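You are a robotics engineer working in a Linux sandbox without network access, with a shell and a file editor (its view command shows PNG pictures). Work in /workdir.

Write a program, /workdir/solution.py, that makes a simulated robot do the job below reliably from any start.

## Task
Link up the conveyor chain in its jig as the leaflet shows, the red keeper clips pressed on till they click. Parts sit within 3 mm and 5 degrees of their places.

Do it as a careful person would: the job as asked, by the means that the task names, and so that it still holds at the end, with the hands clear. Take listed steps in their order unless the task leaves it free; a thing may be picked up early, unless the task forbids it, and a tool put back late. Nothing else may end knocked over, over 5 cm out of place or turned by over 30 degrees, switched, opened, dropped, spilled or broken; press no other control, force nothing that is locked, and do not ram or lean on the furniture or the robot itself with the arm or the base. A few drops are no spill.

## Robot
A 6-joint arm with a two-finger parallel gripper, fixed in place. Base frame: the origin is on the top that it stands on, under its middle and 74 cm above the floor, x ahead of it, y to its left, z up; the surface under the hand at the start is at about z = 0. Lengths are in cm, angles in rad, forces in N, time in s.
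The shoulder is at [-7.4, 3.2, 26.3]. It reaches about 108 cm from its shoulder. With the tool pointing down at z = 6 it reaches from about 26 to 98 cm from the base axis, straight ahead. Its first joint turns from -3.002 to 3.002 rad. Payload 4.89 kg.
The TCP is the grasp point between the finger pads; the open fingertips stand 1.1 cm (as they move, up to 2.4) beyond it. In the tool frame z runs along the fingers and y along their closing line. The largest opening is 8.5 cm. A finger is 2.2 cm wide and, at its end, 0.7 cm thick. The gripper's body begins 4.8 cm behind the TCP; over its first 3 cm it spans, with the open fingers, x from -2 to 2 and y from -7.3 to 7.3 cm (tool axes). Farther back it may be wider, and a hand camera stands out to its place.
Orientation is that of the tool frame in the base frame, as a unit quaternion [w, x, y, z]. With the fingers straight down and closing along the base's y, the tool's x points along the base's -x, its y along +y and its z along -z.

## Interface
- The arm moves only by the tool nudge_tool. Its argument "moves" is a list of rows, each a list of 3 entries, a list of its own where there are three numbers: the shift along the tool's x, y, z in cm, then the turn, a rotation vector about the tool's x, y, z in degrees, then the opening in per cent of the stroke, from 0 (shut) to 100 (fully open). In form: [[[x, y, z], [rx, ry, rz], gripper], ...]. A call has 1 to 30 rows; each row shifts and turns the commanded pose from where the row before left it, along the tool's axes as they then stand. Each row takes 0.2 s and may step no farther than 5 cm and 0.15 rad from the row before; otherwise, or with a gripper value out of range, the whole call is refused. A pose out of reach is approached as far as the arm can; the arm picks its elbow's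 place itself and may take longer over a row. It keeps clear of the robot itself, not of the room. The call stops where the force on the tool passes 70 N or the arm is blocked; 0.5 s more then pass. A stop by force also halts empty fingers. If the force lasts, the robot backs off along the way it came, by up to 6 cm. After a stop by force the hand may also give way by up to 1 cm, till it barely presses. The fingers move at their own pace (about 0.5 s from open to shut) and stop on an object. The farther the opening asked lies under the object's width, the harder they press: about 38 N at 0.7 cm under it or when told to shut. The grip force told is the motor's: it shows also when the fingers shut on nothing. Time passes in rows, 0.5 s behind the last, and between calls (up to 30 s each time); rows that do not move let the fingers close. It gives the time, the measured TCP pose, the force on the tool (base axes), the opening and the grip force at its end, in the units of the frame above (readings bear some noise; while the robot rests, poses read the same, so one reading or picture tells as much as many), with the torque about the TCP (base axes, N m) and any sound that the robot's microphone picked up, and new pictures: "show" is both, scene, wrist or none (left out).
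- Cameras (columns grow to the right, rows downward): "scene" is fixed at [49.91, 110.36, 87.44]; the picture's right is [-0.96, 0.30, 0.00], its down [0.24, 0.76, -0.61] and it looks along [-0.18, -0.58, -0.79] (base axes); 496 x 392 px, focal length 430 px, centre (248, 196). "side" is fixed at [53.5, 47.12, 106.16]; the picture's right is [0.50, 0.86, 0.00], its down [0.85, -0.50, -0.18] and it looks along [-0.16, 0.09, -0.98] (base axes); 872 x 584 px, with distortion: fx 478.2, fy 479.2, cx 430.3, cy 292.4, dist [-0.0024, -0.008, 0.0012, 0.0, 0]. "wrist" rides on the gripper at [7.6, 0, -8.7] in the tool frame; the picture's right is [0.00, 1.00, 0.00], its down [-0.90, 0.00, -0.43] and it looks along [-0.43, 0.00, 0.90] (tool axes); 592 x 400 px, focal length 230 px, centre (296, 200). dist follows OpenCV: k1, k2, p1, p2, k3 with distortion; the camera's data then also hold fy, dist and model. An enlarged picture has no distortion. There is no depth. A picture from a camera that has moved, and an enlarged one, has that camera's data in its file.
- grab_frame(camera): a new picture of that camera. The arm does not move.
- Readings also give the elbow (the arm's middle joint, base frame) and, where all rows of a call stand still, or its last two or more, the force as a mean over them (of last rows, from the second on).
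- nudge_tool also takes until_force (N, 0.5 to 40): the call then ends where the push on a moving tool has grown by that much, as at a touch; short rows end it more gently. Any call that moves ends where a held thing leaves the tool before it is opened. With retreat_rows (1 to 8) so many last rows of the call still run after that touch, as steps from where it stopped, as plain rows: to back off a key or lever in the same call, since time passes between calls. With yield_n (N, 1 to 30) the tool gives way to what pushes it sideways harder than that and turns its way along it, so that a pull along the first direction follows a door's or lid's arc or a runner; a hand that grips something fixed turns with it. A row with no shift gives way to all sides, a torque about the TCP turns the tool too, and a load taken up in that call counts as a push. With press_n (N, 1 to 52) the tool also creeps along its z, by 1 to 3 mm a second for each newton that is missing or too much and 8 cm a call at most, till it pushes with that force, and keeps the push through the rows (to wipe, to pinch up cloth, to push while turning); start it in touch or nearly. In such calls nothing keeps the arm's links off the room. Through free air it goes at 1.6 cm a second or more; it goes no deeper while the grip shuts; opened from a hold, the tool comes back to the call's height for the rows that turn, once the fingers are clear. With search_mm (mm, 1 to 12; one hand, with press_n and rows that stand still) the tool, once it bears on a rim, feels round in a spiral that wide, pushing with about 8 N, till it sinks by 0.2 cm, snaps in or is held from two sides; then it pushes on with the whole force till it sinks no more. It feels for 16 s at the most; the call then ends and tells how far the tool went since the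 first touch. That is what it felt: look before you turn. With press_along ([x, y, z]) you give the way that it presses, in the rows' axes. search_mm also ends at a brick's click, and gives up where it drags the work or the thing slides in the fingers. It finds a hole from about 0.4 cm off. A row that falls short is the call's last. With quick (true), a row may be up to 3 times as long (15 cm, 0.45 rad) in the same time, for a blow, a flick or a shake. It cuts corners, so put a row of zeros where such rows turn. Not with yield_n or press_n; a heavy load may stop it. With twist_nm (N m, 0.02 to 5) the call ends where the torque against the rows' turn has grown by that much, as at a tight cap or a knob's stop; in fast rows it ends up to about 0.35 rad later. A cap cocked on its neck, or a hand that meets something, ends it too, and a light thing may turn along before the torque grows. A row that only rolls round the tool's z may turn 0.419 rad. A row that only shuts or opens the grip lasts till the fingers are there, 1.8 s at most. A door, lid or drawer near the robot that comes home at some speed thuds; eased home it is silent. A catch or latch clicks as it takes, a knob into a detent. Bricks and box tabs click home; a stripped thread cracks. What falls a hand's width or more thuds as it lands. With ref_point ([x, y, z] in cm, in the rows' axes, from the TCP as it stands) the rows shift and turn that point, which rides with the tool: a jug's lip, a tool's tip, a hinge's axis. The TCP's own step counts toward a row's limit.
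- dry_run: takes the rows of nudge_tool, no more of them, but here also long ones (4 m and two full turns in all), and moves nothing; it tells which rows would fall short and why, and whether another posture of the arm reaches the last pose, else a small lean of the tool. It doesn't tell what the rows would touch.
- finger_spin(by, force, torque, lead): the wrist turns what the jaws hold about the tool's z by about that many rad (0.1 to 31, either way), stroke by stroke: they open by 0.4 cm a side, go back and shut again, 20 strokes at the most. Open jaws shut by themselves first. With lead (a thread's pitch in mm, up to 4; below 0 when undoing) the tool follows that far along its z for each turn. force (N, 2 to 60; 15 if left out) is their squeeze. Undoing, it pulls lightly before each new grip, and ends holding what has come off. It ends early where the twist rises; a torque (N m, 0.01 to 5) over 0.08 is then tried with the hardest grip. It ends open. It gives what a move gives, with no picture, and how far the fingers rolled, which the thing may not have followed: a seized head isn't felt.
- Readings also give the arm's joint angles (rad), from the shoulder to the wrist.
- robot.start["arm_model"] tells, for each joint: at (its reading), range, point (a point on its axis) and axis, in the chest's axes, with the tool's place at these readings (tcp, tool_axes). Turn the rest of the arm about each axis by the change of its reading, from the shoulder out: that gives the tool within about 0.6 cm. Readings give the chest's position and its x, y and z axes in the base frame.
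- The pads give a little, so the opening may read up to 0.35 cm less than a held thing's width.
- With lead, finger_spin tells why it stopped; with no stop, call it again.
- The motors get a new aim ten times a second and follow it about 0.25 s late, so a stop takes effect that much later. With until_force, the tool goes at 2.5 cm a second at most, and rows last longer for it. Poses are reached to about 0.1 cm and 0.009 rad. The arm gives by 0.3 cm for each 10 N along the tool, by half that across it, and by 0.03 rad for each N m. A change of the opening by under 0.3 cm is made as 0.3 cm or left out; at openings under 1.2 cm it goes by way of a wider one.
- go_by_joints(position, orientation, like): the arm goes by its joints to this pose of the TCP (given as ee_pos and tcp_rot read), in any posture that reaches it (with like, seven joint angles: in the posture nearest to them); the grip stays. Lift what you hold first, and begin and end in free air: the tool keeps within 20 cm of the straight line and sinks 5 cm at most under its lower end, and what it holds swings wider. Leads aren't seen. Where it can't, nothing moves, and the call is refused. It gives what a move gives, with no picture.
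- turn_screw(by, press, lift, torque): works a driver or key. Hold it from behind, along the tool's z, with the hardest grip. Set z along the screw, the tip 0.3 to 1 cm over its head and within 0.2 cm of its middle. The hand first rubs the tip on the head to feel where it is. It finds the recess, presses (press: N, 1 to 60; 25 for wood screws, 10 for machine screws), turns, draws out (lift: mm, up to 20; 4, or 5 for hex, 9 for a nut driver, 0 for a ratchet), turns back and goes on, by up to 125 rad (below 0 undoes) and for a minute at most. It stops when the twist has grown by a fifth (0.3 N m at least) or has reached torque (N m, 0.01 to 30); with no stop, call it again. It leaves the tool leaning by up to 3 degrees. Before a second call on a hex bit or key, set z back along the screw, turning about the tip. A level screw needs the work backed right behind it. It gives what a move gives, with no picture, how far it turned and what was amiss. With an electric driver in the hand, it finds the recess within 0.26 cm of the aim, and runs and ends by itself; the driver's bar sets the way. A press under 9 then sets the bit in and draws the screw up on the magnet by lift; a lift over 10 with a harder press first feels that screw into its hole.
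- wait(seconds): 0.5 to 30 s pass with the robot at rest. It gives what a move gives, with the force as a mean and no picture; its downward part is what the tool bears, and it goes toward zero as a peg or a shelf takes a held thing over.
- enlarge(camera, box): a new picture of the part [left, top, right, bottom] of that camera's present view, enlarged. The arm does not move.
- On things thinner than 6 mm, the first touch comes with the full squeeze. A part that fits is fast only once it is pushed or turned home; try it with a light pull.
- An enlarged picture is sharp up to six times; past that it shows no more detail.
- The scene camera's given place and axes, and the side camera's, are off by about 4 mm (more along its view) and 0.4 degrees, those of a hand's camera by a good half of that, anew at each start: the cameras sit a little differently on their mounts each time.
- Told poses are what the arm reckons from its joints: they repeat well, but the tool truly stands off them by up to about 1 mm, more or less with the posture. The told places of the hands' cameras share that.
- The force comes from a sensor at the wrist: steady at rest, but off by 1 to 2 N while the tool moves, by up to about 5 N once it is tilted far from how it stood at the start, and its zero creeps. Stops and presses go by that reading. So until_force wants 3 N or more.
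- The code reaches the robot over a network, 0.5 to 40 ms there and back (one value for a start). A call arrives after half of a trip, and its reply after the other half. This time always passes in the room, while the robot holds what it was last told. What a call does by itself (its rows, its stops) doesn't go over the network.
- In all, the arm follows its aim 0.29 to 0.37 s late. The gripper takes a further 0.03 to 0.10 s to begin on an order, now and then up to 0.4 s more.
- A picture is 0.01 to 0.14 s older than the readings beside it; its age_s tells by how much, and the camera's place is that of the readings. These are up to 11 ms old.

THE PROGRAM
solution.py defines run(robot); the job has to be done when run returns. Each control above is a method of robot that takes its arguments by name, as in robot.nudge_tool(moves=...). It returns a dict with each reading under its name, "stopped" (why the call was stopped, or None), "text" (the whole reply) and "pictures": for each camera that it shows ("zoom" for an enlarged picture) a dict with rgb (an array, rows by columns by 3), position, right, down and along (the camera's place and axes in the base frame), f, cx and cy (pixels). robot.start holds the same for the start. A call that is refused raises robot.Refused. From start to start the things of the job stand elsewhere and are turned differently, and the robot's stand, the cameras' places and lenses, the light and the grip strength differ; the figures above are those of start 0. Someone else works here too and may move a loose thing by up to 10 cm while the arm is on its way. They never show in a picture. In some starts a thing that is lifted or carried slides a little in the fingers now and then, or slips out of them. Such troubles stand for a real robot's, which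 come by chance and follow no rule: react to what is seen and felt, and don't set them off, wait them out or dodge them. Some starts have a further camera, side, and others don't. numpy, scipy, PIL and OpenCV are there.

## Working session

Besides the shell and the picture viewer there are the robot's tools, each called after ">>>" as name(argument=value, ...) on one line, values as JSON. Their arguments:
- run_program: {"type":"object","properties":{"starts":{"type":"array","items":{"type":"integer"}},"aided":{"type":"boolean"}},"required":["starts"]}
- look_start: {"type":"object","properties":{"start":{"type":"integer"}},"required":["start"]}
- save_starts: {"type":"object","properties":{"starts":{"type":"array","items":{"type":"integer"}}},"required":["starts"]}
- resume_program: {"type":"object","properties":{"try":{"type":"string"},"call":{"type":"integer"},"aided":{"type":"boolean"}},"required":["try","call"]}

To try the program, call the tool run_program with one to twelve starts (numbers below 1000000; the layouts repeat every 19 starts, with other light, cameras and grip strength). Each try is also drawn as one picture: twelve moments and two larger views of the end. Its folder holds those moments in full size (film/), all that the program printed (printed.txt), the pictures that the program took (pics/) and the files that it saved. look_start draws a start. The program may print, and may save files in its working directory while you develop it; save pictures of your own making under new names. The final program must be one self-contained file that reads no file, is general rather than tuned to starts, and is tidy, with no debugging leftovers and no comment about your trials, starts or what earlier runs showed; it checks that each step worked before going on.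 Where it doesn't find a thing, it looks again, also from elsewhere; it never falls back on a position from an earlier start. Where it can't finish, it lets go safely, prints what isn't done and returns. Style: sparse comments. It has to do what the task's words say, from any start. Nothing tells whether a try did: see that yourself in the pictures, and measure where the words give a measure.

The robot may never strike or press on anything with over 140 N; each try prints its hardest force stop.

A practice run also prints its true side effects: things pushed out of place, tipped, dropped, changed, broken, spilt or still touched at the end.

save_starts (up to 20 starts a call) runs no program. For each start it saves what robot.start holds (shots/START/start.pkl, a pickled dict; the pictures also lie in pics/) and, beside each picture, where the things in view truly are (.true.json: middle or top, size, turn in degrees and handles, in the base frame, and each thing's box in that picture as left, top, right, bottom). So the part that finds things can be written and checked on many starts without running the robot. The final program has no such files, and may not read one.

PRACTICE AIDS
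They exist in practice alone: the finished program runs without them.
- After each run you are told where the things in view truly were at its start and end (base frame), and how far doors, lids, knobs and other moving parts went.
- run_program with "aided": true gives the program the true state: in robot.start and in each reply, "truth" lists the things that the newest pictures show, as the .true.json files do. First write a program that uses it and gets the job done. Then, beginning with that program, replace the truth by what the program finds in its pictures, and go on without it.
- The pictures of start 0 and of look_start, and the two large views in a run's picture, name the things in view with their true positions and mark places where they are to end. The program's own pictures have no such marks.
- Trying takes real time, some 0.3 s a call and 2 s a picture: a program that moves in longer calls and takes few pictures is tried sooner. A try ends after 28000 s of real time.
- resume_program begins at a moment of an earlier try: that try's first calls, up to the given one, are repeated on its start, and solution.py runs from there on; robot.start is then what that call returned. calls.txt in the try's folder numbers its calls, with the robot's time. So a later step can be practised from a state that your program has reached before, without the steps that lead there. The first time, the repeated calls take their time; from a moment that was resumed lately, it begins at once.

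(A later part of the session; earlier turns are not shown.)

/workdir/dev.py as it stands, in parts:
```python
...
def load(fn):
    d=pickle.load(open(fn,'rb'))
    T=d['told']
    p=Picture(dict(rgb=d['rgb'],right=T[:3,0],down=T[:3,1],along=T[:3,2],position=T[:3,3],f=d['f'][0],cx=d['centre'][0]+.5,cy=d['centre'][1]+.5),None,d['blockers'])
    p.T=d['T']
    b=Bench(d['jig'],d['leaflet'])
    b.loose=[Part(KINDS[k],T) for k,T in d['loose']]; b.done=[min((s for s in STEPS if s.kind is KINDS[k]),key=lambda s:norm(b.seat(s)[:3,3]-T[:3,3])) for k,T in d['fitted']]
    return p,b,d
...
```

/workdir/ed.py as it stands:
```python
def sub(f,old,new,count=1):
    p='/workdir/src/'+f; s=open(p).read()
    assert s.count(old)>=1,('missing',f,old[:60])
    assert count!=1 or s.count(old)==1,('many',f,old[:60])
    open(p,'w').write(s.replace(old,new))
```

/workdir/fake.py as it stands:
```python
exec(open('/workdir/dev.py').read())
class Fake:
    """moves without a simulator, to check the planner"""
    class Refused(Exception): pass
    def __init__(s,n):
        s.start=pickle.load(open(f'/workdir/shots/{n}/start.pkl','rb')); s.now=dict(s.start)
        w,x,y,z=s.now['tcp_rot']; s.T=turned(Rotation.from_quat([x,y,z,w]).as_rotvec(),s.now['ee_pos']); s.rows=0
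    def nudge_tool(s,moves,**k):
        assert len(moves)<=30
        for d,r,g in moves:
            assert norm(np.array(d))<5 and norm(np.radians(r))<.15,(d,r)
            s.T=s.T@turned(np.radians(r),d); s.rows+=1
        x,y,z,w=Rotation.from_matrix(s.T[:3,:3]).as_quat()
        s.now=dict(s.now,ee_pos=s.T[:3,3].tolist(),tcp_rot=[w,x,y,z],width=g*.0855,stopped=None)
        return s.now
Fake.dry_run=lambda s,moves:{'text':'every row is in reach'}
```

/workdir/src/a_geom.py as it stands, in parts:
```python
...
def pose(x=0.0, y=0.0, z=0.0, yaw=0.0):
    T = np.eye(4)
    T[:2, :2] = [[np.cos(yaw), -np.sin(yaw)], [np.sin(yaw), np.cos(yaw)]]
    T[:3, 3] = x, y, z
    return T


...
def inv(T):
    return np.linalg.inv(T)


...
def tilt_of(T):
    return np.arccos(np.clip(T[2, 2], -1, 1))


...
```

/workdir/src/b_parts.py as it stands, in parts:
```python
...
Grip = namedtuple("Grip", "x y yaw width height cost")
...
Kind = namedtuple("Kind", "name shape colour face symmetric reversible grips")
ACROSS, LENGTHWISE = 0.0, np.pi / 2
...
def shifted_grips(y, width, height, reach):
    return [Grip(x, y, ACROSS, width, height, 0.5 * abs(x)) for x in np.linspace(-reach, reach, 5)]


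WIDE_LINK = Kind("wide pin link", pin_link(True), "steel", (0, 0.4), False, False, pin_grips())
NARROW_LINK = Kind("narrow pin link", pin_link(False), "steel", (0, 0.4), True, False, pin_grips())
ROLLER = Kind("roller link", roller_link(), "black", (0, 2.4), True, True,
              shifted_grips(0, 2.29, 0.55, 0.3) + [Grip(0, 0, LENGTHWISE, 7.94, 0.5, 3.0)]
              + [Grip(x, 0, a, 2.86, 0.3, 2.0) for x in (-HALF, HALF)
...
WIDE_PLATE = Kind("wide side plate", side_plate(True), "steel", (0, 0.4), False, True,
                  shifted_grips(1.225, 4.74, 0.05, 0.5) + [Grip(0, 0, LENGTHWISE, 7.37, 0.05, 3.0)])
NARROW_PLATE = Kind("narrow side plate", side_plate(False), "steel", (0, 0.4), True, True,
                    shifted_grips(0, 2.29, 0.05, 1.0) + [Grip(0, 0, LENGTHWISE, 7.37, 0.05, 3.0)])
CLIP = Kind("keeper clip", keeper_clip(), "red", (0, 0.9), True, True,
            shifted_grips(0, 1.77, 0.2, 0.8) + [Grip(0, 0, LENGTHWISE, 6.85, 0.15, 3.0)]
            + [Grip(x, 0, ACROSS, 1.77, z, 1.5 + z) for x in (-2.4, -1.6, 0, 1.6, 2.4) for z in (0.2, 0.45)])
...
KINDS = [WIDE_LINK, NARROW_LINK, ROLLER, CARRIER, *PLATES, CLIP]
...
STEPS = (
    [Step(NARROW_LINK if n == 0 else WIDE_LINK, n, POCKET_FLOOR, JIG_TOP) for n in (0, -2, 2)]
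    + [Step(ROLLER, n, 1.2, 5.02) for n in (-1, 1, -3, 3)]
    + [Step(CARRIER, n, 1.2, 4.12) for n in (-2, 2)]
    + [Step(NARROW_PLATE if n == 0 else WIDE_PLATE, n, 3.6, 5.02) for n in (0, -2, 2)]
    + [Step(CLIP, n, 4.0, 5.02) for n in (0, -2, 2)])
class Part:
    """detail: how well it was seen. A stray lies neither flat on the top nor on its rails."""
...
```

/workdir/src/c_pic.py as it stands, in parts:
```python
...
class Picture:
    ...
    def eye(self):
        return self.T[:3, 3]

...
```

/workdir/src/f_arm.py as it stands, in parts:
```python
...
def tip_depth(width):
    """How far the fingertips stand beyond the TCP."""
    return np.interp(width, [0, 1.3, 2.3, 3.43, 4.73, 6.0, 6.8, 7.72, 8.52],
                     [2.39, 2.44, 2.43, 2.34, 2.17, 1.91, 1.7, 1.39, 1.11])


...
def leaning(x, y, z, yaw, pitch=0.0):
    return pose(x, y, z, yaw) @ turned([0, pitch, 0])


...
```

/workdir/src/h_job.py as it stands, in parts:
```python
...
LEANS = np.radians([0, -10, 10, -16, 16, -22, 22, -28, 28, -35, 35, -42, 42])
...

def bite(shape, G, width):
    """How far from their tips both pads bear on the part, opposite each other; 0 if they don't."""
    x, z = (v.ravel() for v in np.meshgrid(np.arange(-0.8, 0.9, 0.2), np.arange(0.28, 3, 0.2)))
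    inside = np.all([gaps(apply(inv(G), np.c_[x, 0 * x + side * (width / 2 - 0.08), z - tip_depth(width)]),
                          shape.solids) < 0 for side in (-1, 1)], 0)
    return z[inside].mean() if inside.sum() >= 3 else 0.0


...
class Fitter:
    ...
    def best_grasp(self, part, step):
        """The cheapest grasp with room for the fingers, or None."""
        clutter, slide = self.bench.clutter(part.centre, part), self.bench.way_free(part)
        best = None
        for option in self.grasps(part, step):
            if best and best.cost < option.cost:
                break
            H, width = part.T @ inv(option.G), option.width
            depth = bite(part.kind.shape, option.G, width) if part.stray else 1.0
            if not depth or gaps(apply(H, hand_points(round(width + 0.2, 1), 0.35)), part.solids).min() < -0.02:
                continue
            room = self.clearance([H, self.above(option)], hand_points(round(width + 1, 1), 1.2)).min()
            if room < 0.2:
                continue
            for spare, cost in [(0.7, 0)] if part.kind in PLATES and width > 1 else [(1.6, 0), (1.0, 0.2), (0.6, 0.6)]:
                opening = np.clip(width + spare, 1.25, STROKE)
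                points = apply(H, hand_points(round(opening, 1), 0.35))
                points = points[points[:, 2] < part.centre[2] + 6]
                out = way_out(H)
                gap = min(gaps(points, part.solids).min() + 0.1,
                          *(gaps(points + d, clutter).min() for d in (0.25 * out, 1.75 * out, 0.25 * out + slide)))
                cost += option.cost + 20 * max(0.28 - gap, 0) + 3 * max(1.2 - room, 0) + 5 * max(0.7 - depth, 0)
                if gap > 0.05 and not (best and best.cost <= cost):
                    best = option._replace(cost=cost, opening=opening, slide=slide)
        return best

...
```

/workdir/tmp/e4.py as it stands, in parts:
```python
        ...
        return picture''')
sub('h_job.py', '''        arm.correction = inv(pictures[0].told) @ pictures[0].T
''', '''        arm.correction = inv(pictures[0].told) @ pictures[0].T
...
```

```bash
cd /workdir && python t34.py > tmp/t34_before.txt; cat > tmp/e5.py <<'EOF'
from ed import sub
sub('b_parts.py', '''WIDE_LINK = Kind(''', '''def end_grips(width, height):
    return [Grip(0, y, LENGTHWISE, width, height, 3 + abs(y)) for y in (0, -0.35, 0.35, -0.7, 0.7)]


WIDE_LINK = Kind(''')
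sub('b_parts.py', '[Grip(0, 0, LENGTHWISE, 7.94, 0.5, 3.0)]', 'end_grips(7.94, 0.5)')
sub('b_parts.py', 'shifted_grips(1.225, 4.74, 0.05, 0.5) + [Grip(0, 0, LENGTHWISE, 7.37, 0.05, 3.0)]', 'shifted_grips(1.225, 4.74, 0.05, 0.5) + end_grips(7.37, 0.05)')
sub('b_parts.py', 'shifted_grips(0, 2.29, 0.05, 1.0) + [Grip(0, 0, LENGTHWISE, 7.37, 0.05, 3.0)]', 'shifted_grips(0, 2.29, 0.05, 1.0) + end_grips(7.37, 0.05)')
sub('b_parts.py', '[Grip(0, 0, LENGTHWISE, 6.85, 0.15, 3.0)]', 'end_grips(6.85, 0.15)')
sub('h_job.py', '''def bite(shape, G, width):
    """How far from their tips both pads bear on the part, opposite each other; 0 if they don't."""
    x, z = (v.ravel() for v in np.meshgrid(np.arange(-0.8, 0.9, 0.2), np.arange(0.28, 3, 0.2)))
''', '''def bite(shape, G, width, rim):
    """How far from their tips both pads bear on the part, within their rims and opposite each other; else 0."""
    x, z = (v.ravel() for v in np.meshgrid(np.linspace(rim - 1.1, 1.1 - rim, 9), np.arange(rim, 3, 0.2)))
''')
sub('h_job.py', '''            depth = bite(part.kind.shape, option.G, width) if part.stray else 1.0
''', '''            depth = bite(part.kind.shape, option.G, width, 0.28 if part.stray else 0.08)
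''')
sub('h_job.py', '''                cost += option.cost + 20 * max(0.28 - gap, 0) + 3 * max(1.2 - room, 0) + 5 * max(0.7 - depth, 0)
''', '''                cost += option.cost + 20 * max(0.28 - gap, 0) + 3 * max(1.2 - room, 0)
                cost += 5 * max(0.7 - depth, 0) * part.stray
''')
EOF
PYTHONPATH=. python tmp/e5.py; python t34.py > tmp/t34_after.txt; diff tmp/t34_before.txt tmp/t34_after.txt; cat > t55.py <<'EOF'
exec(open('/workdir/fake.py').read())
def dbg(*a): pass
for k in KINDS:
    out=[]
    q=Part(k,np.eye(4))
    for g in k.grips:
        n=0
        for lean in LEANS:
            tips=leaning(g.x,g.y,g.height+1.1*abs(np.sin(lean)),g.yaw,lean)
            n+=bool(bite(k.shape,inv(tips@pose(z=tip_depth(g.width))),g.width,0.08))
        out.append('%.1f:%d'%(g.width,n))
    print(k.name,' '.join(out))
p,b,d=load('runs/044_start442/p063_pick.pkl')
r=Fake(442); f=Fitter(r); f.bench=b; f.arm.aim=d['hand']
b.loose=[q for q in b.loose if q.kind is not NARROW_PLATE]
for x in -12,-8,-5,0,0.3,3:
  o=[]
  for y in 8.0,8.3,8.7,9.3:
    q=Part(NARROW_PLATE,b.jig@pose(x,y)); t=time.time()
    g=f.best_grasp(q,STEPS[9]); o.append(g and 'w%.1f c%.1f lean%.0f off%.1f'%(g.width,g.cost,np.degrees(tilt_of(g.G)),inv(g.G)[1,3]))
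  print(x,o,round(time.time()-t,1))
EOF
python t55.py
```

```text
wide pin link 5.9:13 0.8:13 0.8:13 0.8:13 0.8:13 0.8:13 0.8:13 0.8:13 0.8:13 0.8:13 0.8:13 0.8:13 0.8:13 0.8:13 0.8:13 0.8:13 0.8:13 0.8:13 0.8:13 0.8:13 0.8:13 0.8:13 0.8:13 0.8:13 0.8:13
narrow pin link 5.9:13 0.8:13 0.8:13 0.8:13 0.8:13 0.8:13 0.8:13 0.8:13 0.8:13 0.8:13 0.8:13 0.8:13 0.8:13 0.8:13 0.8:13 0.8:13 0.8:13 0.8:13 0.8:13 0.8:13 0.8:13 0.8:13 0.8:13 0.8:13 0.8:13
roller link 2.3:13 2.3:13 2.3:13 2.3:13 2.3:13 7.9:13 7.9:13 7.9:13 7.9:12 7.9:12 2.9:13 2.9:13 2.9:13 2.9:13 2.9:13 2.9:13 2.9:13 2.9:13 2.9:13 2.9:13 2.9:13 2.9:13 2.9:13 2.9:13
vee carrier 4.8:13 4.8:13 4.8:13 4.0:13 4.0:13
wide side plate 4.7:13 4.7:13 4.7:13 4.7:13 4.7:13 7.4:3 7.4:2 7.4:2 7.4:7 7.4:7
narrow side plate 2.3:13 2.3:13 2.3:13 2.3:13 2.3:13 7.4:3 7.4:2 7.4:2 7.4:7 7.4:7
keeper clip 1.8:13 1.8:13 1.8:13 1.8:13 1.8:13 6.8:9 6.8:9 6.8:9 6.8:9 6.8:9 1.8:12 1.8:8 1.8:13 1.8:13 1.8:13 1.8:13 1.8:13 1.8:13 1.8:12 1.8:8
-12 ['w7.4 c5.4 lean0 off0.3', 'w7.4 c5.0 lean0 off0.0', 'w7.4 c5.0 lean0 off0.0', 'w7.4 c5.4 lean0 off-0.3'] 1.3
-8 ['w7.4 c5.4 lean0 off0.3', 'w7.4 c5.0 lean0 off0.0', 'w7.4 c5.0 lean0 off0.0', 'w7.4 c5.4 lean0 off-0.3'] 1.4
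-5 ['w7.4 c5.4 lean0 off0.3', 'w7.4 c5.0 lean0 off0.0', 'w7.4 c5.0 lean0 off0.0', 'w7.4 c5.4 lean0 off-0.3'] 2.0
0 ['w7.4 c5.4 lean0 off0.3', 'w7.4 c5.0 lean0 off0.0', 'w7.4 c5.0 lean0 off0.0', 'w7.4 c5.4 lean0 off-0.3'] 2.2
0.3 ['w7.4 c5.4 lean0 off0.3', 'w7.4 c5.0 lean0 off0.0', 'w7.4 c5.0 lean0 off0.0', 'w7.4 c5.4 lean0 off-0.3'] 2.1
3 ['w7.4 c5.4 lean0 off0.3', 'w7.4 c5.0 lean0 off0.0', 'w7.4 c5.0 lean0 off0.0', 'w7.4 c5.4 lean0 off-0.3'] 1.8
```

```bash
cd /workdir && ls && ls src && wc -l src/* && ls runs | tail -20 && cat build.py
```

```text
build.py
dev.py
ed.py
ev.sh
exp1.py
exp10.py
exp11.py
exp2.py
exp3.py
exp4.py
exp5.py
exp6.py
exp7.py
exp8.py
exp9.py
fake.py
fit2.py
fitgeom.py
lib0.py
log.txt
mont.py
old
pics
runs
shots
show.sh
solution.py
src
start0
t1.py
t10.py
t11.py
t12.py
t13.py
t14.py
t15.py
t16.py
t17.py
t18.py
t19.py
t2.py
t20.py
t21.py
t22.py
t23.py
t24.py
t25.py
t26.py
t27.py
t28.py
t29.py
t3.py
t30.py
t31.py
t32.py
t33.py
t34.py
t35.py
t36.py
t37.py
t38.py
t39.py
t4.py
t40.py
t41.py
t42.py
t43.py
t44.py
t45.py
t46.py
t47.py
t48.py
t49.py
t5.py
t50.py
t51.py
t52.py
t53.py
t54.py
t55.py
t6.py
t7.py
t8.py
t9.py
tmp
util.py
a_geom.py
b_parts.py
c_pic.py
d_find.py
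e_stray.py
f_arm.py
g_bench.py
h_job.py
z_debug.py
  207 src/a_geom.py
  186 src/b_parts.py
  207 src/c_pic.py
  168 src/d_find.py
  116 src/e_stray.py
  214 src/f_arm.py
  163 src/g_bench.py
  705 src/h_job.py
   30 src/z_debug.py
 1996 total
036_start222
036_start223
037_start224
037_start225
037_start226
037_start227
037_start228
037_start229
043_start224
043_start402
043_start431
043_start442
043_start452
043_start475
043_start55
044_start405
044_start410
044_start438
044_start442
044_start479
import glob,sys,re
final='final' in sys.argv
out=''
for f in sorted(glob.glob('/workdir/src/[a-z]_*.py')):
    if final and 'z_debug' in f: continue
    s=open(f).read()
    if final: s=''.join(l for l in s.splitlines(True) if '#DBG' not in l)
    out+=s
for f in sys.argv[1:]:
    if f.endswith('.py'): out+='\n'+open(f).read()
compile(out,'solution.py','exec')
open('/workdir/solution.py','w').write(out)
print(out.count('\n'),'lines')
```

```bash
cd /workdir && cat src/h_job.py
```

```text
# ---------------------------------------------------------------- ways to hold a part

LEANS = np.radians([0, -10, 10, -16, 16, -22, 22, -28, 28, -35, 35, -42, 42])
MOST_LEAN = 0.8
# G is the part's pose in the hand. A direct grasp is one in which the part can be fitted.
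Grasp = namedtuple("Grasp", "part G width cost direct opening slide", defaults=(0.0, None))


def way_out(H):
    """The steepest way up that runs between the pads."""
    way = UP - H[2, 1] * H[:3, 1]
    return way / norm(way)


def backed(H, distance):
    return pose(*distance * way_out(H)) @ H


def grips_on(part):
    """The usual grips for a part that lies about flat: the fingertips' pose on it, the width and the cost."""
    for grip in part.kind.grips if tilt_of(part.T) < 0.5 else []:
        for yaw, lean in product((grip.yaw, grip.yaw + np.pi), LEANS):
            tips = leaning(grip.x, grip.y, grip.height + 1.1 * abs(np.sin(lean)), yaw, lean)
            yield tips, grip.width, grip.cost + 3 * abs(lean)


def pinches_on(part):
    """The same for any attitude: the fingers close across one of the part's pieces, or across them all."""
    shape = part.kind.shape
    pieces = np.array(shape.boxes)
    groups = [(group[:, 0].min(0), group[:, 1].max(0)) for group in (pieces, pieces[-len(shape.rounds):])]
    for low, high in np.unique(np.round([*pieces, *groups], 2), axis=0):
        for turn, width in zip(([0, 0, np.pi / 2], [0, 0, 0], [np.pi / 2, 0, 0]), high - low):
            for side, lean in product((0, np.pi), np.radians(np.arange(0, 360, 15))):
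                middle = turned(turn, (low + high) / 2) @ leaning(0, 0, 0, side, lean)
                slant = tilt_of(part.T @ middle)
                if slant > MOST_LEAN or width > STROKE - 0.5:
                    continue
                askew = min(tilt_of(T) for T in equals(part.kind, inv(middle)))
                for x, depth in product((0, -0.7, 0.7, -1.5, 1.5, -2.4, 2.4),
                                        (1.2, 0.8, 0.45, 0.15, -0.2, -0.7, -1.4, -2.2)):
                    tips = middle @ pose(x, 0, -depth)
                    off = norm(apply(tips, (0, 0, 1)) - shape.middle)
                    yield tips, width, 1 + slant + 3 * max(askew - 0.7, 0) + 0.4 * off


def bite(shape, G, width, rim):
    """How far from their tips both pads bear on the part, within their rims and opposite each other; else 0."""
    x, z = (v.ravel() for v in np.meshgrid(np.linspace(rim - 1.1, 1.1 - rim, 9), np.arange(rim, 3, 0.2)))
    inside = np.all([gaps(apply(inv(G), np.c_[x, 0 * x + side * (width / 2 - 0.08), z - tip_depth(width)]),
                          shape.solids) < 0 for side in (-1, 1)], 0)
    return z[inside].mean() if inside.sum() >= 3 else 0.0


def ways_down(kind, G, opening):
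    """Poses of the hand that set a part down at the origin, each with the part's, the flattest first."""
    G = min(equals(kind, G), key=tilt_of)
    axis = rotvec_of(turning(G[:3, 2], UP)) / max(tilt_of(G), 1e-6)
    for lean in [*np.arange(min(tilt_of(G), 0.95), 0, -0.06), 0]:
        R = turned(lean * axis)
        foot = apply(R @ G, kind.shape.corners)[:, 2].min()
        tips = min(apply(R, np.vstack(hand_hulls(width)))[:, 2].min() for width in (opening, max(opening - 1.4, 0)))
        if tips > foot - 1.0 or not lean:
            H = pose(*-apply(R @ G, kind.shape.middle)[:2], -min(foot, tips - 0.1)) @ R
            yield H, H @ G


# ---------------------------------------------------------------- the job

TRAVEL_HEIGHT = 6.5
OVER_LEAFLET = LEAFLET.corners[:, 2].max() + 7


class Fitter:
    def __init__(self, robot):
        self.robot = robot
        self.arm = Arm(robot)
        self.bench = None
        self.held = None
        self.held_width = 0.0
        self.last_place = None
        self.failed = []
        self.upsets = []
        self.vain_hunts = 0

    # ---- getting about

    def outline(self, width=None):
        """Points on the hand and on what it holds, in the hand's frame."""
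        points = hand_points(round(width or self.arm.opening, 1), 1.2)
        if self.held:
            points = np.vstack([points, apply(self.held.T, self.held.kind.shape.corners[::4])])
        return points

    def clearance(self, poses, points):
        """How far the arm keeps from the leaflet, the wall, the stand and the work; below 0 out of reach."""
        poses = np.array(poses)
        margin, roll, wrist, elbow = self.arm.posture(poses)
        fixtures = self.bench.fixtures()
        clear = np.min([20 * margin, 200 * (2.95 - abs(roll)), gaps(wrist, fixtures).min(1) - 6,
                        wrist[..., 2].min(1) - 13, gaps(elbow, self.bench.backdrop()).min(1) - 7.5], 0)
        for i in np.flatnonzero(clear > -1):
            clear[i] = min(clear[i], gaps(apply(poses[i], points), fixtures).min())
        return clear

    def allowed(self, poses, points, room=1.0):
        return self.clearance(poses, points) > room

    def route(self, B):
        """Poses that lead to B with room to spare, else by the least tight way, or None."""
        A, points = self.arm.aim, self.outline()
        floor = min([TRAVEL_HEIGHT] + [apply(H, points)[:, 2].min() for H in (A, B)]) - 0.7
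        detours = [[]] + [[raised(A, dz), raised(B, dz)] for dz in (3, 10)]
        for y, z in (-3, 16), (-15, 16), (-15, 35):
            hub = apply(self.bench.jig, (0, y, z))
            turns = [self.upright_at(hub, H) for H in (A, B)]
            detours += [turns[:1], turns[1:], turns, [raised(A, 10)] + turns + [raised(B, 10)]]
        tight, least = [], min(self.clearance([A], points)[0] - 0.3, 0.0)
        for i, detour in enumerate(detours):
            poses = self.arm.swing([A] + detour + [B])
            clear = self.clearance(poses, points)
            if clear.min() > least and min(apply(H, points)[:, 2].min() for H in poses) > floor:
                if clear.min() < 2:
                    tight.append((0.5 * i + (np.maximum(2 - clear, 0) ** 2).sum(), poses))
                elif self.arm.reaches(poses):
                    return poses
        return next((poses for _, poses in sorted(tight, key=lambda way: way[0]) if self.arm.reaches(poses)), None)

    def upright_at(self, place, like):
        """An upright pose at the place with the last joint as it stands in another pose."""
        H = pose(*place)
        return pose(*place, self.arm.posture(H)[1] - np.clip(self.arm.posture(like)[1], -2.8, 2.8))

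    def travel(self, H):
        """Returns whether there was a way to the pose."""
        poses = self.route(H)
        if poses:
            self.arm.run(poses)
        return bool(poses)

    def camera_over(self, place, height, yaw, pitch=0.0):
        """The hand's pose that puts the camera this high over a place, with the place in plain view."""
        H = leaning(0, 0, 0, yaw, pitch)
        ray = H[:3, :3] @ (0.2, 0, -1)
        H[:3, 3] = place + ray * height / ray[2] - (H @ self.arm.mount)[:3, 3]
        return H

    def go_to_any(self, poses):
        """Travels to the first of the poses that can be reached. Returns whether there was one."""
        return any(self.allowed([H], self.outline(), 2.0)[0] and self.travel(H) for H in poses)

    def view_from(self, place, height, yaws, pitches=(0,)):
        return self.go_to_any(self.camera_over(place, height, yaw, pitch) for pitch in pitches for yaw in yaws)

    # ---- learning the bench

    def find_jig(self):
        arm = self.arm
        pictures = [Picture(p) for p in self.robot.start["pictures"].values()]
        for roll in 0.0, -2.0, 2.0, None:
            for guess in guess_jig(pictures):
                jig = best_fit(pictures, JIG, guess, 2.5, 0.08, 0.5)
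                if max(evidence(picture, JIG, jig) for picture in pictures) > 22:
                    self.bench = Bench(jig, leaflet_in(pictures, jig))
                    return
            if roll is not None:
                arm.move(raised(arm.aim, np.clip(OVER_LEAFLET - arm.aim[2, 3], 0, 10 * (roll == 0))))
                H = pose(*arm.aim[:3, 3])
                arm.run(arm.swing([arm.aim, H @ pose(yaw=arm.posture(H)[1] - roll)]))
                pictures += [arm.look(), Picture(self.robot.grab_frame(camera="scene")["pictures"]["scene"])]
        raise Stuck("the jig is nowhere to be seen")

    def find_leaflet(self):
        """Places the leaflet more exactly, by a view from above."""
        arm, bench = self.arm, self.bench
        if apply(inv(bench.jig), arm.aim[:3, 3])[1] > 10:
            # The open fingers may stand astride its top.
            arm.move(raised(arm.aim, max(OVER_LEAFLET - arm.aim[2, 3], 0)))
        arm.set_opening(0)
        for x, y, turn in (2, 20, np.pi / 2), (8, 14, np.pi / 2), (2, 24, -np.pi / 2):
            if self.view_from(apply(bench.jig, (x, y, 0)), 46, yaw_of(bench.jig) + turn + np.array([0, 0.3, -0.3])):
                picture = arm.look()
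                dbg_picture(self, picture, "leaflet")  #DBG
                leaflet = leaflet_in([picture], bench.jig)
                dbg("leaflet", apply(leaflet, (0, 9.65, 0)), np.degrees(yaw_of(leaflet)), "was", apply(bench.leaflet, (0, 9.65, 0)), evidence(picture, LEAFLET, leaflet))  #DBG
                if evidence(picture, LEAFLET, leaflet) > 25:
                    bench.leaflet = leaflet
                    return

    def calibrate(self):
        bench, arm = self.bench, self.arm
        pictures = []
        for turn, x, pitch in ((-2.6, 0, 0), (-1.7, -6, 0.35), (-0.9, 6, -0.3),
                               (0.2, 0, 0.3), (1.3, 6, 0), (2.2, -6, -0.3)):
            yaws = arm.bearing(bench.jig[:3, 3]) + turn + np.array([0, 0.3, -0.3])
            if self.view_from(apply(bench.jig, (x, 1.5, JIG_TOP)), 22, yaws, (pitch, pitch / 2, 0)):
                pictures.append(arm.look(apply(bench.jig, JIG.corners)))
                dbg_picture(self, pictures[-1], "cal")  #DBG
        if len(pictures) < 2:
            raise Stuck("the hand can't get a view of the jig")
        jig = best_fit(pictures, JIG, bench.jig, 2.5, 0.06, 0.3)
        jig = refine(pictures, JIG, jig, [1, 1, 0.1, 0, 0, 0.05], 0.35, [0.25] * 3 + [0.005] * 3)
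        if joint_support(pictures, JIG, jig)[0] < 0.4:
            raise Stuck("the hand's pictures don't agree on the jig")
        bench.jig = jig
        arm.correction = inv(pictures[0].told) @ pictures[0].T
        arm.gains = balance(arm.look().rgb)
        dbg("gains", arm.gains)  #DBG
        self.last_place = bench.jig[:3, 3]
        dbg("calibrated", bench.jig[:3, 3], np.degrees(yaw_of(bench.jig)), arm.correction[:3, 3], np.degrees(rotvec_of(arm.correction)), [round(support(p, JIG, bench.jig)[0], 2) for p in pictures])  #DBG

    def explore(self, near, spread, height):
        """Takes in and yields pictures that between them cover the top, first of all near a place."""
        arm, bench = self.arm, self.bench
        fixtures, fingers = bench.fixtures(), hand_solids(arm.width)
        cells = apply(bench.jig, [(x, y, 0) for x in range(-48, 52, 3) for y in range(-42, 34, 3)])
        reach = norm(cells[:, :2] - arm.axis[:2])
        cells = cells[(reach > 12) & (reach < 104) & (gaps(cells, fixtures) > 0)]
        views = np.array([self.camera_over(place, height, yaw) for place in [near, *cells[::11]]
                          for yaw in np.radians(np.arange(0, 360, 60))])
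        views = views[self.allowed(views, self.outline(), 2.0)]

        def covered(H):
            camera = H @ arm.mount
            eye = camera[:3, 3]
            return (arm.lens.inside(arm.lens.pixels(apply(inv(camera), cells)), 1000 / height)
                    & (norm(cells[:, :2] - eye[:2]) < 0.95 * height) & ~hidden(cells, eye, fixtures)
                    & ~hidden(cells, eye, moved(fingers, H), -30 / height))

        covers = np.array([covered(H) for H in views])
        worth = np.exp(-norm(cells - near) / spread)
        while (useful := covers @ np.sign(worth) > 1).any():
            way = norm(views[:, :3, 3] - arm.aim[:3, 3])
            i = np.argmax(useful * (covers @ worth) / (200 + way))
            if self.go_to_any([views[i]]):
                worth[covers[i]] = 0
                picture = arm.look()
                dbg_picture(self, picture, "survey")  #DBG
                bench.update(picture, 1.1 * height)
                yield picture
            covers[i] = False

    def survey(self):
        for _ in islice(self.explore(apply(self.bench.jig, (3, -4, 0)), 30, 38), 10):
            if not any(map(self.bench.missing, KINDS)):
                break
        dbg("survey", len(self.bench.loose), [(p.kind.name, p.centre[:2].round(1).tolist()) for p in self.bench.loose])  #DBG

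    def search(self, place):
        """Looks for the missing parts around a place, in slanting pictures from three sides."""
        pictures = []
        place = np.r_[place[:2], self.bench.jig[2, 3] + 2]
        around = place + np.c_[hull_of([(0, 0, 13)], 12), np.zeros(12)]
        for turn in -2.1, 0, 2.1:
            yaws = self.arm.bearing(place) + turn + np.array([0, 0.35, -0.35, 0.7, -0.7])
            if self.view_from(place, 22, yaws, (-0.25, -0.1, 0.1, 0.5)):
                pictures.append(self.arm.look(around))
                dbg_picture(self, pictures[-1], "close", place=place)  #DBG
        if len(pictures) > 1:
            self.bench.search(pictures, place)

    def hunt(self, kind):
        """Looks for a part of the kind: where it was lost, then all over the top, then closely all round."""
        bench, lost = self.bench, self.last_place
        self.search(lost)
        if not bench.missing(kind):
            return
        bench.oddities = []
        for part in bench.loose:
            part.detail = 0.0
        for _ in self.explore(lost, 10, 26):
            if not bench.missing(kind):
                return
        places = apply(bench.jig, [(x, y, 0) for x in range(-28, 43, 14) for y in (-24, -11, 2, 14)])
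        dbg("  suspects", bench.suspects(kind))  #DBG
        for place in bench.suspects(kind)[:3] + sorted(places, key=lambda p: norm(p - lost)):
            self.search(place)
            if not bench.missing(kind):
                return
        self.vain_hunts += 1

    # ---- picking up

    def seats(self, step, G):
        """The part's poses in its seat that the hand can bring it to, with the part at G in the hand."""
        seat = self.bench.seat(step)
        seats = [seat, seat @ pose(yaw=np.pi)] if step.kind.symmetric else [seat]
        points = hand_points(6.0, 1.2)
        seats = [T for T in seats if self.allowed([T @ inv(G), raised(T, 6) @ inv(G)], points).all()]
        return sorted(seats, key=lambda T: abs(self.arm.posture(T @ inv(G))[1]))

    def grasps(self, part, step):
        """The grasps on a part, cheapest first, whether or not there is room for them."""
        options, roll = [], self.arm.posture(self.arm.aim)[1]
        for tips, width, cost in chain(grips_on(part), pinches_on(part) if part.stray else []):
            G = inv(tips @ pose(z=tip_depth(width)))
< truncated lines 299-394 >
...e)) + 0.4 * UP, shift, True))
            for (tips, stroke, on_top), lean, yaw in product(touches, LEANS, np.radians(np.arange(0, 360, 30))):
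                H = leaning(*tips, yaw, lean) @ pose(z=tip_depth(0) + 1.1 * np.tan(abs(lean)))
                path = [backed(H, 7), H, *line(H, pose(*stroke) @ H, 2)]
                if (all(norm(F[:3, 3] - path[-1][:3, 3]) > 1.5 for F in self.failed)
                        and self.allowed(path, hand, 0.2).all() and gaps(apply(H, hand), part.solids).min() > 0.2
                        and all(gaps(apply(P, hand), clutter).min() > 0 for P in path)):
                    yield path, on_top

    def push(self, part, step):
        """Returns whether there was a way to shift the part."""
        arm = self.arm
        arm.opening = 0
        for (over, first, *_, last), on_top in self.pushes(part, step):
            self.failed.append(last)
            if self.travel(over):
                dbg("  DRAG", part.kind.name, part.centre, last[:3, 3] - first[:3, 3], np.degrees(tilt_of(first)), on_top)  #DBG
                if on_top:
                    arm.feel(backed(first, -0.9), 5, 0.2)
                    arm.follow([raised(arm.aim, -0.25)] * 2, touching=True)
                    arm.feel(last @ inv(first) @ arm.aim, 15, 0.5)
                elif not arm.feel(first, 5, 0.3):
                    arm.feel(last, 8, 0.5)
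                self.rise()
                return True
        return False

    def pick(self, grasp):
        arm, part = self.arm, grasp.part
        dbg("pick", part.kind.name, "STRAY" * part.stray, part.centre, np.degrees(yaw_of(part.T)), "w", grasp.width, "cost", grasp.cost, "open", grasp.opening, "direct", grasp.direct, "lean", np.degrees(tilt_of(part.T @ inv(grasp.G))), "askew", np.degrees(tilt_of(grasp.G)), "slide", grasp.slide)  #DBG
        H = part.T @ inv(grasp.G)
        self.bench.forget(part)
        self.failed.append(H)
        arm.opening = grasp.opening
        arm.move(self.above(grasp))
        if not arm.feel(backed(H, 0.6), 5, 0.3):
            arm.settle()
            # A thin plate is only caught with the fingertips down on what it lies on.
            arm.feel(backed(H, -0.4 if part.kind in PLATES else 0), 3.5, 0.1)
        if arm.hand[2, 3] > H[2, 3] + 0.25:
            raise Stuck("the fingers met something on the way down")
        if part.kind in PLATES:
            # The fingertips reach farther as they close.
            arm.follow([backed(arm.aim, 0.7 * (tip_depth(grasp.width) - tip_depth(grasp.opening)))] * 2, touching=True)
        arm.set_opening(max(grasp.width - 0.1, 1.25))
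        arm.set_opening(max(grasp.width - 1.0, 0))
        dbg("  gripped", arm.width, arm.now["grasp_force"], "off", (inv(H) @ arm.hand)[:3, 3], arm.now["wrist_force"])  #DBG
        if not max(grasp.width - 0.4, 0.15) < arm.width < grasp.width + (0.6 if part.stray else 0.25):
            arm.set_opening(grasp.opening)
            raise Stuck("the grip missed")
        self.held, self.held_width = Part(part.kind, grasp.G), arm.width
        if part.stray:
            free = pose(*grasp.slide + 0.1 * UP) @ arm.aim
            if arm.feel(free, 10, 0.3) or arm.feel(raised(free, 3.5), 10, 0.3):
                self.let_go()
                raise Stuck("it is caught")
        self.failed.pop()
        arm.move(pose(*grasp.slide) @ self.above(grasp), 1.5)
        self.check_hold()

    def holding(self):
        return self.held and self.arm.width > max(self.held_width - 0.4, 0.15)

    def check_hold(self):
        if not self.holding():
            raise Stuck("the held thing left the fingers")

    def rise(self):
        H = self.arm.aim
        lowest = apply(H, self.outline())[:, 2].min()
        self.arm.move(backed(H, max(TRAVEL_HEIGHT - lowest, 0.5) / way_out(H)[2]), 1.5)

    def let_go(self, spare=0.9):
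        self.last_place = apply(self.arm.hand, self.held.centre)
        self.arm.set_opening(self.held_width + spare)
        self.held = None
        self.rise()

    def look_at_held(self, also=()):
        """Measures how the part lies in the hand. Returns the picture, which holds these points too."""
        arm, kind = self.arm, self.held.kind
        self.check_hold()
        corners = apply(arm.hand @ self.held.T, kind.shape.corners)
        picture = arm.look(np.vstack([corners - 1, corners + 1, *also]))
        dbg_picture(self, picture, "sight")  #DBG
        G = locate_held(picture.within(arm.hand), kind.shape, self.held.T)
        dbg("  SLID" if norm(G[:3, 3] - self.held.T[:3, 3]) > 0.25 or norm(rotvec_of(G @ inv(self.held.T))) > 0.03 else "  in hand", G[:3, 3] - self.held.T[:3, 3], np.degrees(rotvec_of(G @ inv(self.held.T))), "share", support(picture.within(arm.hand), kind.shape, G)[0])  #DBG
        self.held = Part(kind, G)
        return picture.behind(moved(self.held.solids, arm.hand))

    def free_spots(self):
        """Places on the top within easy reach, the roomiest and nearest first."""
        arm, bench = self.arm, self.bench
        spots = [apply(bench.jig, (x, y, 0)) for x in range(-30, 31, 3) for y in range(-27, -11, 3)]

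        def cost(spot):
            room = min([14] + [norm(part.centre[:2] - spot[:2]) for part in bench.loose])
            return 0.1 * norm(spot - arm.aim[:3, 3]) - room + 0.1 * norm(spot - bench.jig[:3, 3])

        return sorted((spot for spot in spots if 42 < norm(spot[:2] - arm.axis[:2]) < 78), key=cost)

    def park(self):
        """Sets the held part down on a free spot, as flat as can be, where it can be taken to be fitted."""
        arm, bench, kind = self.arm, self.bench, self.held.kind
        step = next(step for step in STEPS if step.kind is kind and step not in bench.done)
        self.look_at_held()
        opening = min(self.held_width + 1.4, STROKE)
        for (down, T), spot, turn in product(ways_down(kind, self.held.T, opening), self.free_spots()[:20],
                                             (0, 0.8, -0.8, 1.6, -1.6, 2.4, -2.4, np.pi)):
            yaw = yaw_of(arm.aim @ inv(down)) + arm.bearing(spot) - arm.bearing(arm.aim[:3, 3]) + turn
            H = pose(*spot, yaw) @ down
            over = backed(H, TRAVEL_HEIGHT / way_out(H)[2])
            part = Part(kind, pose(*spot, yaw + yaw_of(T)) @ pose(*-kind.shape.middle[:2]))
            if not (self.allowed([H, over], self.outline()).all()
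                    and gaps(apply(H, hand_points(round(opening, 1), 1.2)), bench.clutter(spot)[1:]).min() > 1
                    and getattr(self.best_grasp(part, step), "direct", False) and self.travel(over)):
                continue
            self.check_hold()
            arm.move(backed(H, 3))
            arm.feel(backed(H, -0.4 if T[2, 3] < 0.05 else 0), 4, 0.25)
            dbg("  parked", spot, "dz", arm.hand[2, 3] - H[2, 3], "lean", np.degrees(tilt_of(H)), "tilt", np.degrees(tilt_of(T)), "drop", Part(kind, T).foot)  #DBG
            if tilt_of(T) < 0.2 and Part(kind, T).foot < 0.5:
                bench.loose.append(part)
            return self.let_go(1.4)
        raise Stuck("no free spot")

    # ---- fitting

    def sight(self, seat):
        """Measures the held part and the work around its seat in one picture. Returns the hand's pose at the seat."""
        bench = self.bench
        around = apply(seat, np.c_[box(-7, 7, -3.5, 4.5), np.full(4, JIG_TOP - seat[2, 3])])
        picture = self.look_at_held([around]).within(bench.jig)
        assembly = bench.assembly(seat[:3, 3])
        error = refine([picture], assembly, np.eye(4), [0.1, 0.1, 0, 0, 0, 0], 0.1)
        dbg("  jig error", error[:3, 3], "share", support(picture, assembly, error)[0])  #DBG
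        return bench.jig @ error @ inv(bench.jig) @ seat @ inv(self.held.T)

    def insert(self, H, rise, slack):
        """Lowers the hand to H, feeling round where the part bears too early. Returns whether it got there."""
        arm = self.arm
        arm.line_up(raised(H, rise + 0.3))
        dbg("  lined up", (inv(H) @ arm.hand)[:3, 3])  #DBG
        for _ in range(2):
            arm.feel(raised(arm.aim, H[2, 3] - arm.aim[2, 3] - 0.35), 5)
            dbg("  down", (inv(H) @ arm.hand)[:3, 3], arm.now["wrist_force"])  #DBG
            if arm.hand[2, 3] - H[2, 3] > slack:
                arm.follow([arm.aim] * 3, press_n=8, search_mm=3)
                dbg("  search", (inv(H) @ arm.hand)[:3, 3], arm.now["wrist_force"])  #DBG
            self.check_hold()
            if arm.hand[2, 3] - H[2, 3] < slack:
                return True
        return False

    def fit(self, step):
        arm = self.arm
        for seat in self.seats(step, self.held.T):
            if self.travel(raised(seat, TRAVEL_HEIGHT - step.seat) @ inv(self.held.T)):
                break
        else:
            raise Stuck("the seat is out of reach in this grip")
        rise = step.entry - step.seat
        for _ in range(4):
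            arm.move(raised(seat, rise + 1.2) @ inv(self.held.T), 1.0)
            if self.insert(self.sight(seat), rise, 0.4 if step.kind is CLIP else 0.25):
                break
            dbg("  RETRY")  #DBG
            arm.move(raised(arm.aim, 0.5), 0.5)
        else:
            raise Stuck("it won't go in")
        if step.kind is CLIP and not self.clicked():
            arm.feel(raised(arm.aim, -1.5), 28, 0.1)
        self.let_go()
        if not self.confirm(step):
            raise Stuck("it is not in its seat")

    def clicked(self):
        return "snap" in self.arm.heard

    def press_clip(self, step):
        """Presses on the middle of a clip with the fingers shut."""
        arm, seat = self.arm, self.bench.seat(step)
        dbg("  PRESS")  #DBG
        arm.set_opening(0)
        over = raised(seat, CLIP.face[1] + tip_depth(0) + 2)
        if self.go_to_any(over @ pose(yaw=turn) for turn in (0, np.pi, np.pi / 2, -np.pi / 2)):
            arm.feel(raised(arm.aim, -3.6), 35, 0.1)
            self.rise()

    def confirm(self, step):
        """Notes the step as done if its part is in its seat. Returns whether it is."""
        seated = self.shows_seated(step)
        if step.kind is CLIP and not (seated and self.clicked()):
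            self.press_clip(step)
            seated = self.shows_seated(step) or self.clicked()
        if seated:
            self.bench.forget(Part(step.kind, self.bench.seat(step)))
            self.bench.done.append(step)
            if step.kind is CLIP: dbg("  heard", self.arm.heard or "NOTHING")  #DBG
            self.arm.heard = ""
        return seated

    def shows_seated(self, step):
        seat = self.bench.seat(step)
        corners = apply(seat, step.kind.shape.corners)
        picture = self.arm.look(corners, 0.7)
        dbg_picture(self, picture, "check", pitches=step.pitches)  #DBG
        if self.bench.seated(picture, step):
            return True
        for turn in 0, np.pi:
            yaws = yaw_of(seat) + turn + np.array([1.2, 1.9, 0.6, 2.5])
            if self.view_from(corners.mean(0), 19, yaws):
                picture = self.arm.look(corners, 0.7)
                dbg_picture(self, picture, "check", pitches=step.pitches)  #DBG
                if self.bench.seated(picture, step):
                    return True
        return False

    def review(self):
        """Looks at the parts fitted where something went wrong. Returns whether they all still sit right."""
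        for step in self.bench.uncovered():
            seat = self.bench.seat(step)[:3, 3]
            if any(norm(seat[:2] - place[:2]) < 9 for place in self.upsets) and not self.shows_seated(step):
                dbg("  UNSEATED", step.kind.name, step.pitches)  #DBG
                self.bench.done.remove(step)
                self.last_place = seat
                return False
        self.upsets = []
        return True

    # ---- the whole job

    def advance(self, step):
        """Does one thing toward the step: fits its part, lays one ready, or clears a stray away."""
        bench = self.bench
        if bench.missing(step.kind):
            self.hunt(step.kind)
        if any(part.kind is step.kind and apart(part.kind, part.T, bench.seat(step)) < 0.7
               for part in bench.loose) and self.confirm(step):
            return
        if not any(part.stray for part in bench.loose) and not self.review():
            return
        grasp = self.approach(step)
        self.pick(grasp)
        if grasp.part.stray:
            self.upsets.append(grasp.part.centre)
        if grasp.direct:
            self.fit(step)
        else:
            self.park()

    def recover(self):
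        """Gets the hand up and empty."""
        if self.held and not self.holding():
            # The fall lies a few rows back.
            self.last_place = apply(self.arm.trail[0], self.held.centre)
            self.held = None
            self.upsets.append(self.last_place)
        self.upsets.append(self.arm.hand[:3, 3])
        self.rise()
        if self.held:
            self.park()

    def work(self):
        self.find_jig()
        self.find_leaflet()
        self.calibrate()
        self.survey()
        attempts, troubled = Counter(), False
        while left := [step for step in STEPS if step not in self.bench.done]:
            step = left[0]
            attempts[STEPS.index(step)] += 1
            if attempts[STEPS.index(step)] > 16 or self.vain_hunts > 3:
                raise Stuck("too many attempts")
            try:
                if troubled:
                    self.recover()
                troubled = False
                dbg("=====", step.kind.name, step.pitches)  #DBG
                self.advance(step)
            except Exception as trouble:
                print(f"{step.kind.name}: {trouble}".split(";")[0])
                if not isinstance(trouble, Stuck): dbg("CRASH", __import__("traceback").format_exc())  #DBG
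                dbg("TROUBLE", step.kind.name, trouble, "hand", self.arm.hand[:3, 3], "jig", apply(inv(self.bench.jig), self.arm.hand[:3, 3]))  #DBG
                troubled = True

    def withdraw(self):
        """Leaves the hand empty and clear of the work."""
        arm = self.arm
        try:
            self.recover()
        except Stuck:
            if self.held:
                arm.feel(raised(arm.aim, -apply(arm.aim, self.outline())[:, 2].min()), 4, 0.25)
                self.let_go()
        if self.bench:
            self.go_to_any(raised(arm.aim, dz) for dz in (8, 4))


def run(robot):
    fitter = Fitter(robot)
    for stage in fitter.work, fitter.withdraw:
        try:
            stage()
        except Exception as trouble:
            print(f"Stopped: {trouble}")
            dbg("CRASH", __import__("traceback").format_exc())  #DBG
    left = [step for step in STEPS if not fitter.bench or step not in fitter.bench.done]
    for step in left:
        print(f"Not done: the {step.kind.name} at {step.pitches} pitches from the jig's middle")
    if not left:
        print("The chain is linked up and its three clips are on.")
```

```bash
cd /workdir && sed -n 293,398p src/h_job.py
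```

```text
    def grasps(self, part, step):
        """The grasps on a part, cheapest first, whether or not there is room for them."""
        options, roll = [], self.arm.posture(self.arm.aim)[1]
        for tips, width, cost in chain(grips_on(part), pinches_on(part) if part.stray else []):
            G = inv(tips @ pose(z=tip_depth(width)))
            H = part.T @ inv(G)
            direct = not part.stray and cost < 1 and tilt_of(G) < 0.01 and bool(self.seats(step, G))
            cost += 0.05 * abs(self.arm.posture(H)[1] - roll) + 2 * (not direct)
            cost += sum(1.5 for F in self.failed if norm(F[:3, 3] - H[:3, 3]) < 1.2 and np.trace(inv(F) @ H) > 3.96)
            options.append(Grasp(part, G, width, cost, direct))
        return sorted(options, key=lambda option: option.cost)

    def best_grasp(self, part, step):
        """The cheapest grasp with room for the fingers, or None."""
        clutter, slide = self.bench.clutter(part.centre, part), self.bench.way_free(part)
        best = None
        for option in self.grasps(part, step):
            if best and best.cost < option.cost:
                break
            H, width = part.T @ inv(option.G), option.width
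            depth = bite(part.kind.shape, option.G, width, 0.28 if part.stray else 0.08)
            if not depth or gaps(apply(H, hand_points(round(width + 0.2, 1), 0.35)), part.solids).min() < -0.02:
                continue
            room = self.clearance([H, self.above(option)], hand_points(round(width + 1, 1), 1.2)).min()
            if room < 0.2:
                continue
            for spare, cost in [(0.7, 0)] if part.kind in PLATES and width > 1 else [(1.6, 0), (1.0, 0.2), (0.6, 0.6)]:
                opening = np.clip(width + spare, 1.25, STROKE)
                points = apply(H, hand_points(round(opening, 1), 0.35))
                points = points[points[:, 2] < part.centre[2] + 6]
                out = way_out(H)
                gap = min(gaps(points, part.solids).min() + 0.1,
                          *(gaps(points + d, clutter).min() for d in (0.25 * out, 1.75 * out, 0.25 * out + slide)))
                cost += option.cost + 20 * max(0.28 - gap, 0) + 3 * max(1.2 - room, 0)
                cost += 5 * max(0.7 - depth, 0) * part.stray
                if gap > 0.05 and not (best and best.cost <= cost):
                    best = option._replace(cost=cost, opening=opening, slide=slide)
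        return best

    def choose(self, step):
        """The grasp to make next: strays are cleared first, from the top down."""
        for part in sorted((part for part in self.bench.loose if part.stray), key=lambda part: -part.centre[2]):
            if grasp := self.best_grasp(part, step):
                return grasp
        grasps = [self.best_grasp(part, step) for part in self.bench.loose if part.kind is step.kind and not part.stray]
        seat = self.bench.seat(step)[:3, 3]
        return min(filter(None, grasps), key=lambda g: g.cost + 0.01 * norm(g.part.centre - seat), default=None)

    def above(self, grasp):
        H = grasp.part.T @ inv(grasp.G)
        return backed(H, (max(TRAVEL_HEIGHT - grasp.part.foot, 4.0) + grasp.part.stray) / way_out(H)[2])

    def approach(self, step):
        """Brings the open hand over a part. Returns the grasp as seen afresh from there."""
        arm, bench = self.arm, self.bench
        for _ in range(4):
            grasp = self.choose(step)
            if not grasp:
                for part in bench.loose:
                    if part.kind is step.kind:
                        bench.forget(part)
                        self.last_place = part.centre
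                        if self.push(part, step):
                            break
                raise Stuck("none found that can be picked up")
            self.last_place = grasp.part.centre
            arm.opening = grasp.opening
            if not self.travel(self.above(grasp)):
                self.failed.append(grasp.part.T @ inv(grasp.G))
                continue
            if grasp.part.stray:
                return grasp
            picture = arm.look()
            dbg_picture(self, picture, "pick")  #DBG
            bench.forget(grasp.part)
            if all(norm(part.centre - grasp.part.centre) > 4 for part in bench.update(picture, 16)):
                dbg("  UNRECOGNISED", step.kind.name, grasp.part.centre)  #DBG
                bench.recheck([picture], [grasp.part])
            seen = [part for part in bench.loose if part.kind is step.kind
                    and norm(part.centre - grasp.part.centre) < 1.5]
            if not seen: dbg("NOT WHERE IT WAS", step.kind.name, grasp.part.centre)  #DBG
            if not seen and bench.missing(step.kind):
                raise Stuck("it is no longer where it was")
            grasp = seen and self.best_grasp(seen[0], step)
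            if grasp and norm(rotvec_of(self.above(grasp) @ inv(arm.aim))) < 0.3:
                return grasp
        raise Stuck("no steady look at it")

    def pushes(self, part, step):
        """Ways to shift a part to where it can be gripped: the shut hand's path, and whether it bears on top."""
        clutter, hand = self.bench.clutter(part.centre) + self.bench.fixtures(), hand_points(0.0, 1.2)
        corners = apply(part.T, part.kind.shape.corners) - part.centre
        for shift in sorted(disc(10, 2.5), key=norm)[5:]:
            if not (part.passes(np.linspace(0 * shift, shift, 12), clutter)
                    and self.best_grasp(Part(part.kind, pose(*shift) @ part.T, stray=part.stray), step)):
                continue
            way = shift / norm(shift)
            x, y, _ = part.centre + ((corners @ way).min() - 1.8) * way
            touches = [((x, y, part.foot + 0.2), shift + 1.5 * way, False)]
            if tilt_of(part.T) < 0.2:
                touches.append((apply(part.T, (0, *part.kind.face)) + 0.4 * UP, shift, True))
            for (tips, stroke, on_top), lean, yaw in product(touches, LEANS, np.radians(np.arange(0, 360, 30))):
                H = leaning(*tips, yaw, lean) @ pose(z=tip_depth(0) + 1.1 * np.tan(abs(lean)))
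                path = [backed(H, 7), H, *line(H, pose(*stroke) @ H, 2)]
                if (all(norm(F[:3, 3] - path[-1][:3, 3]) > 1.5 for F in self.failed)
```

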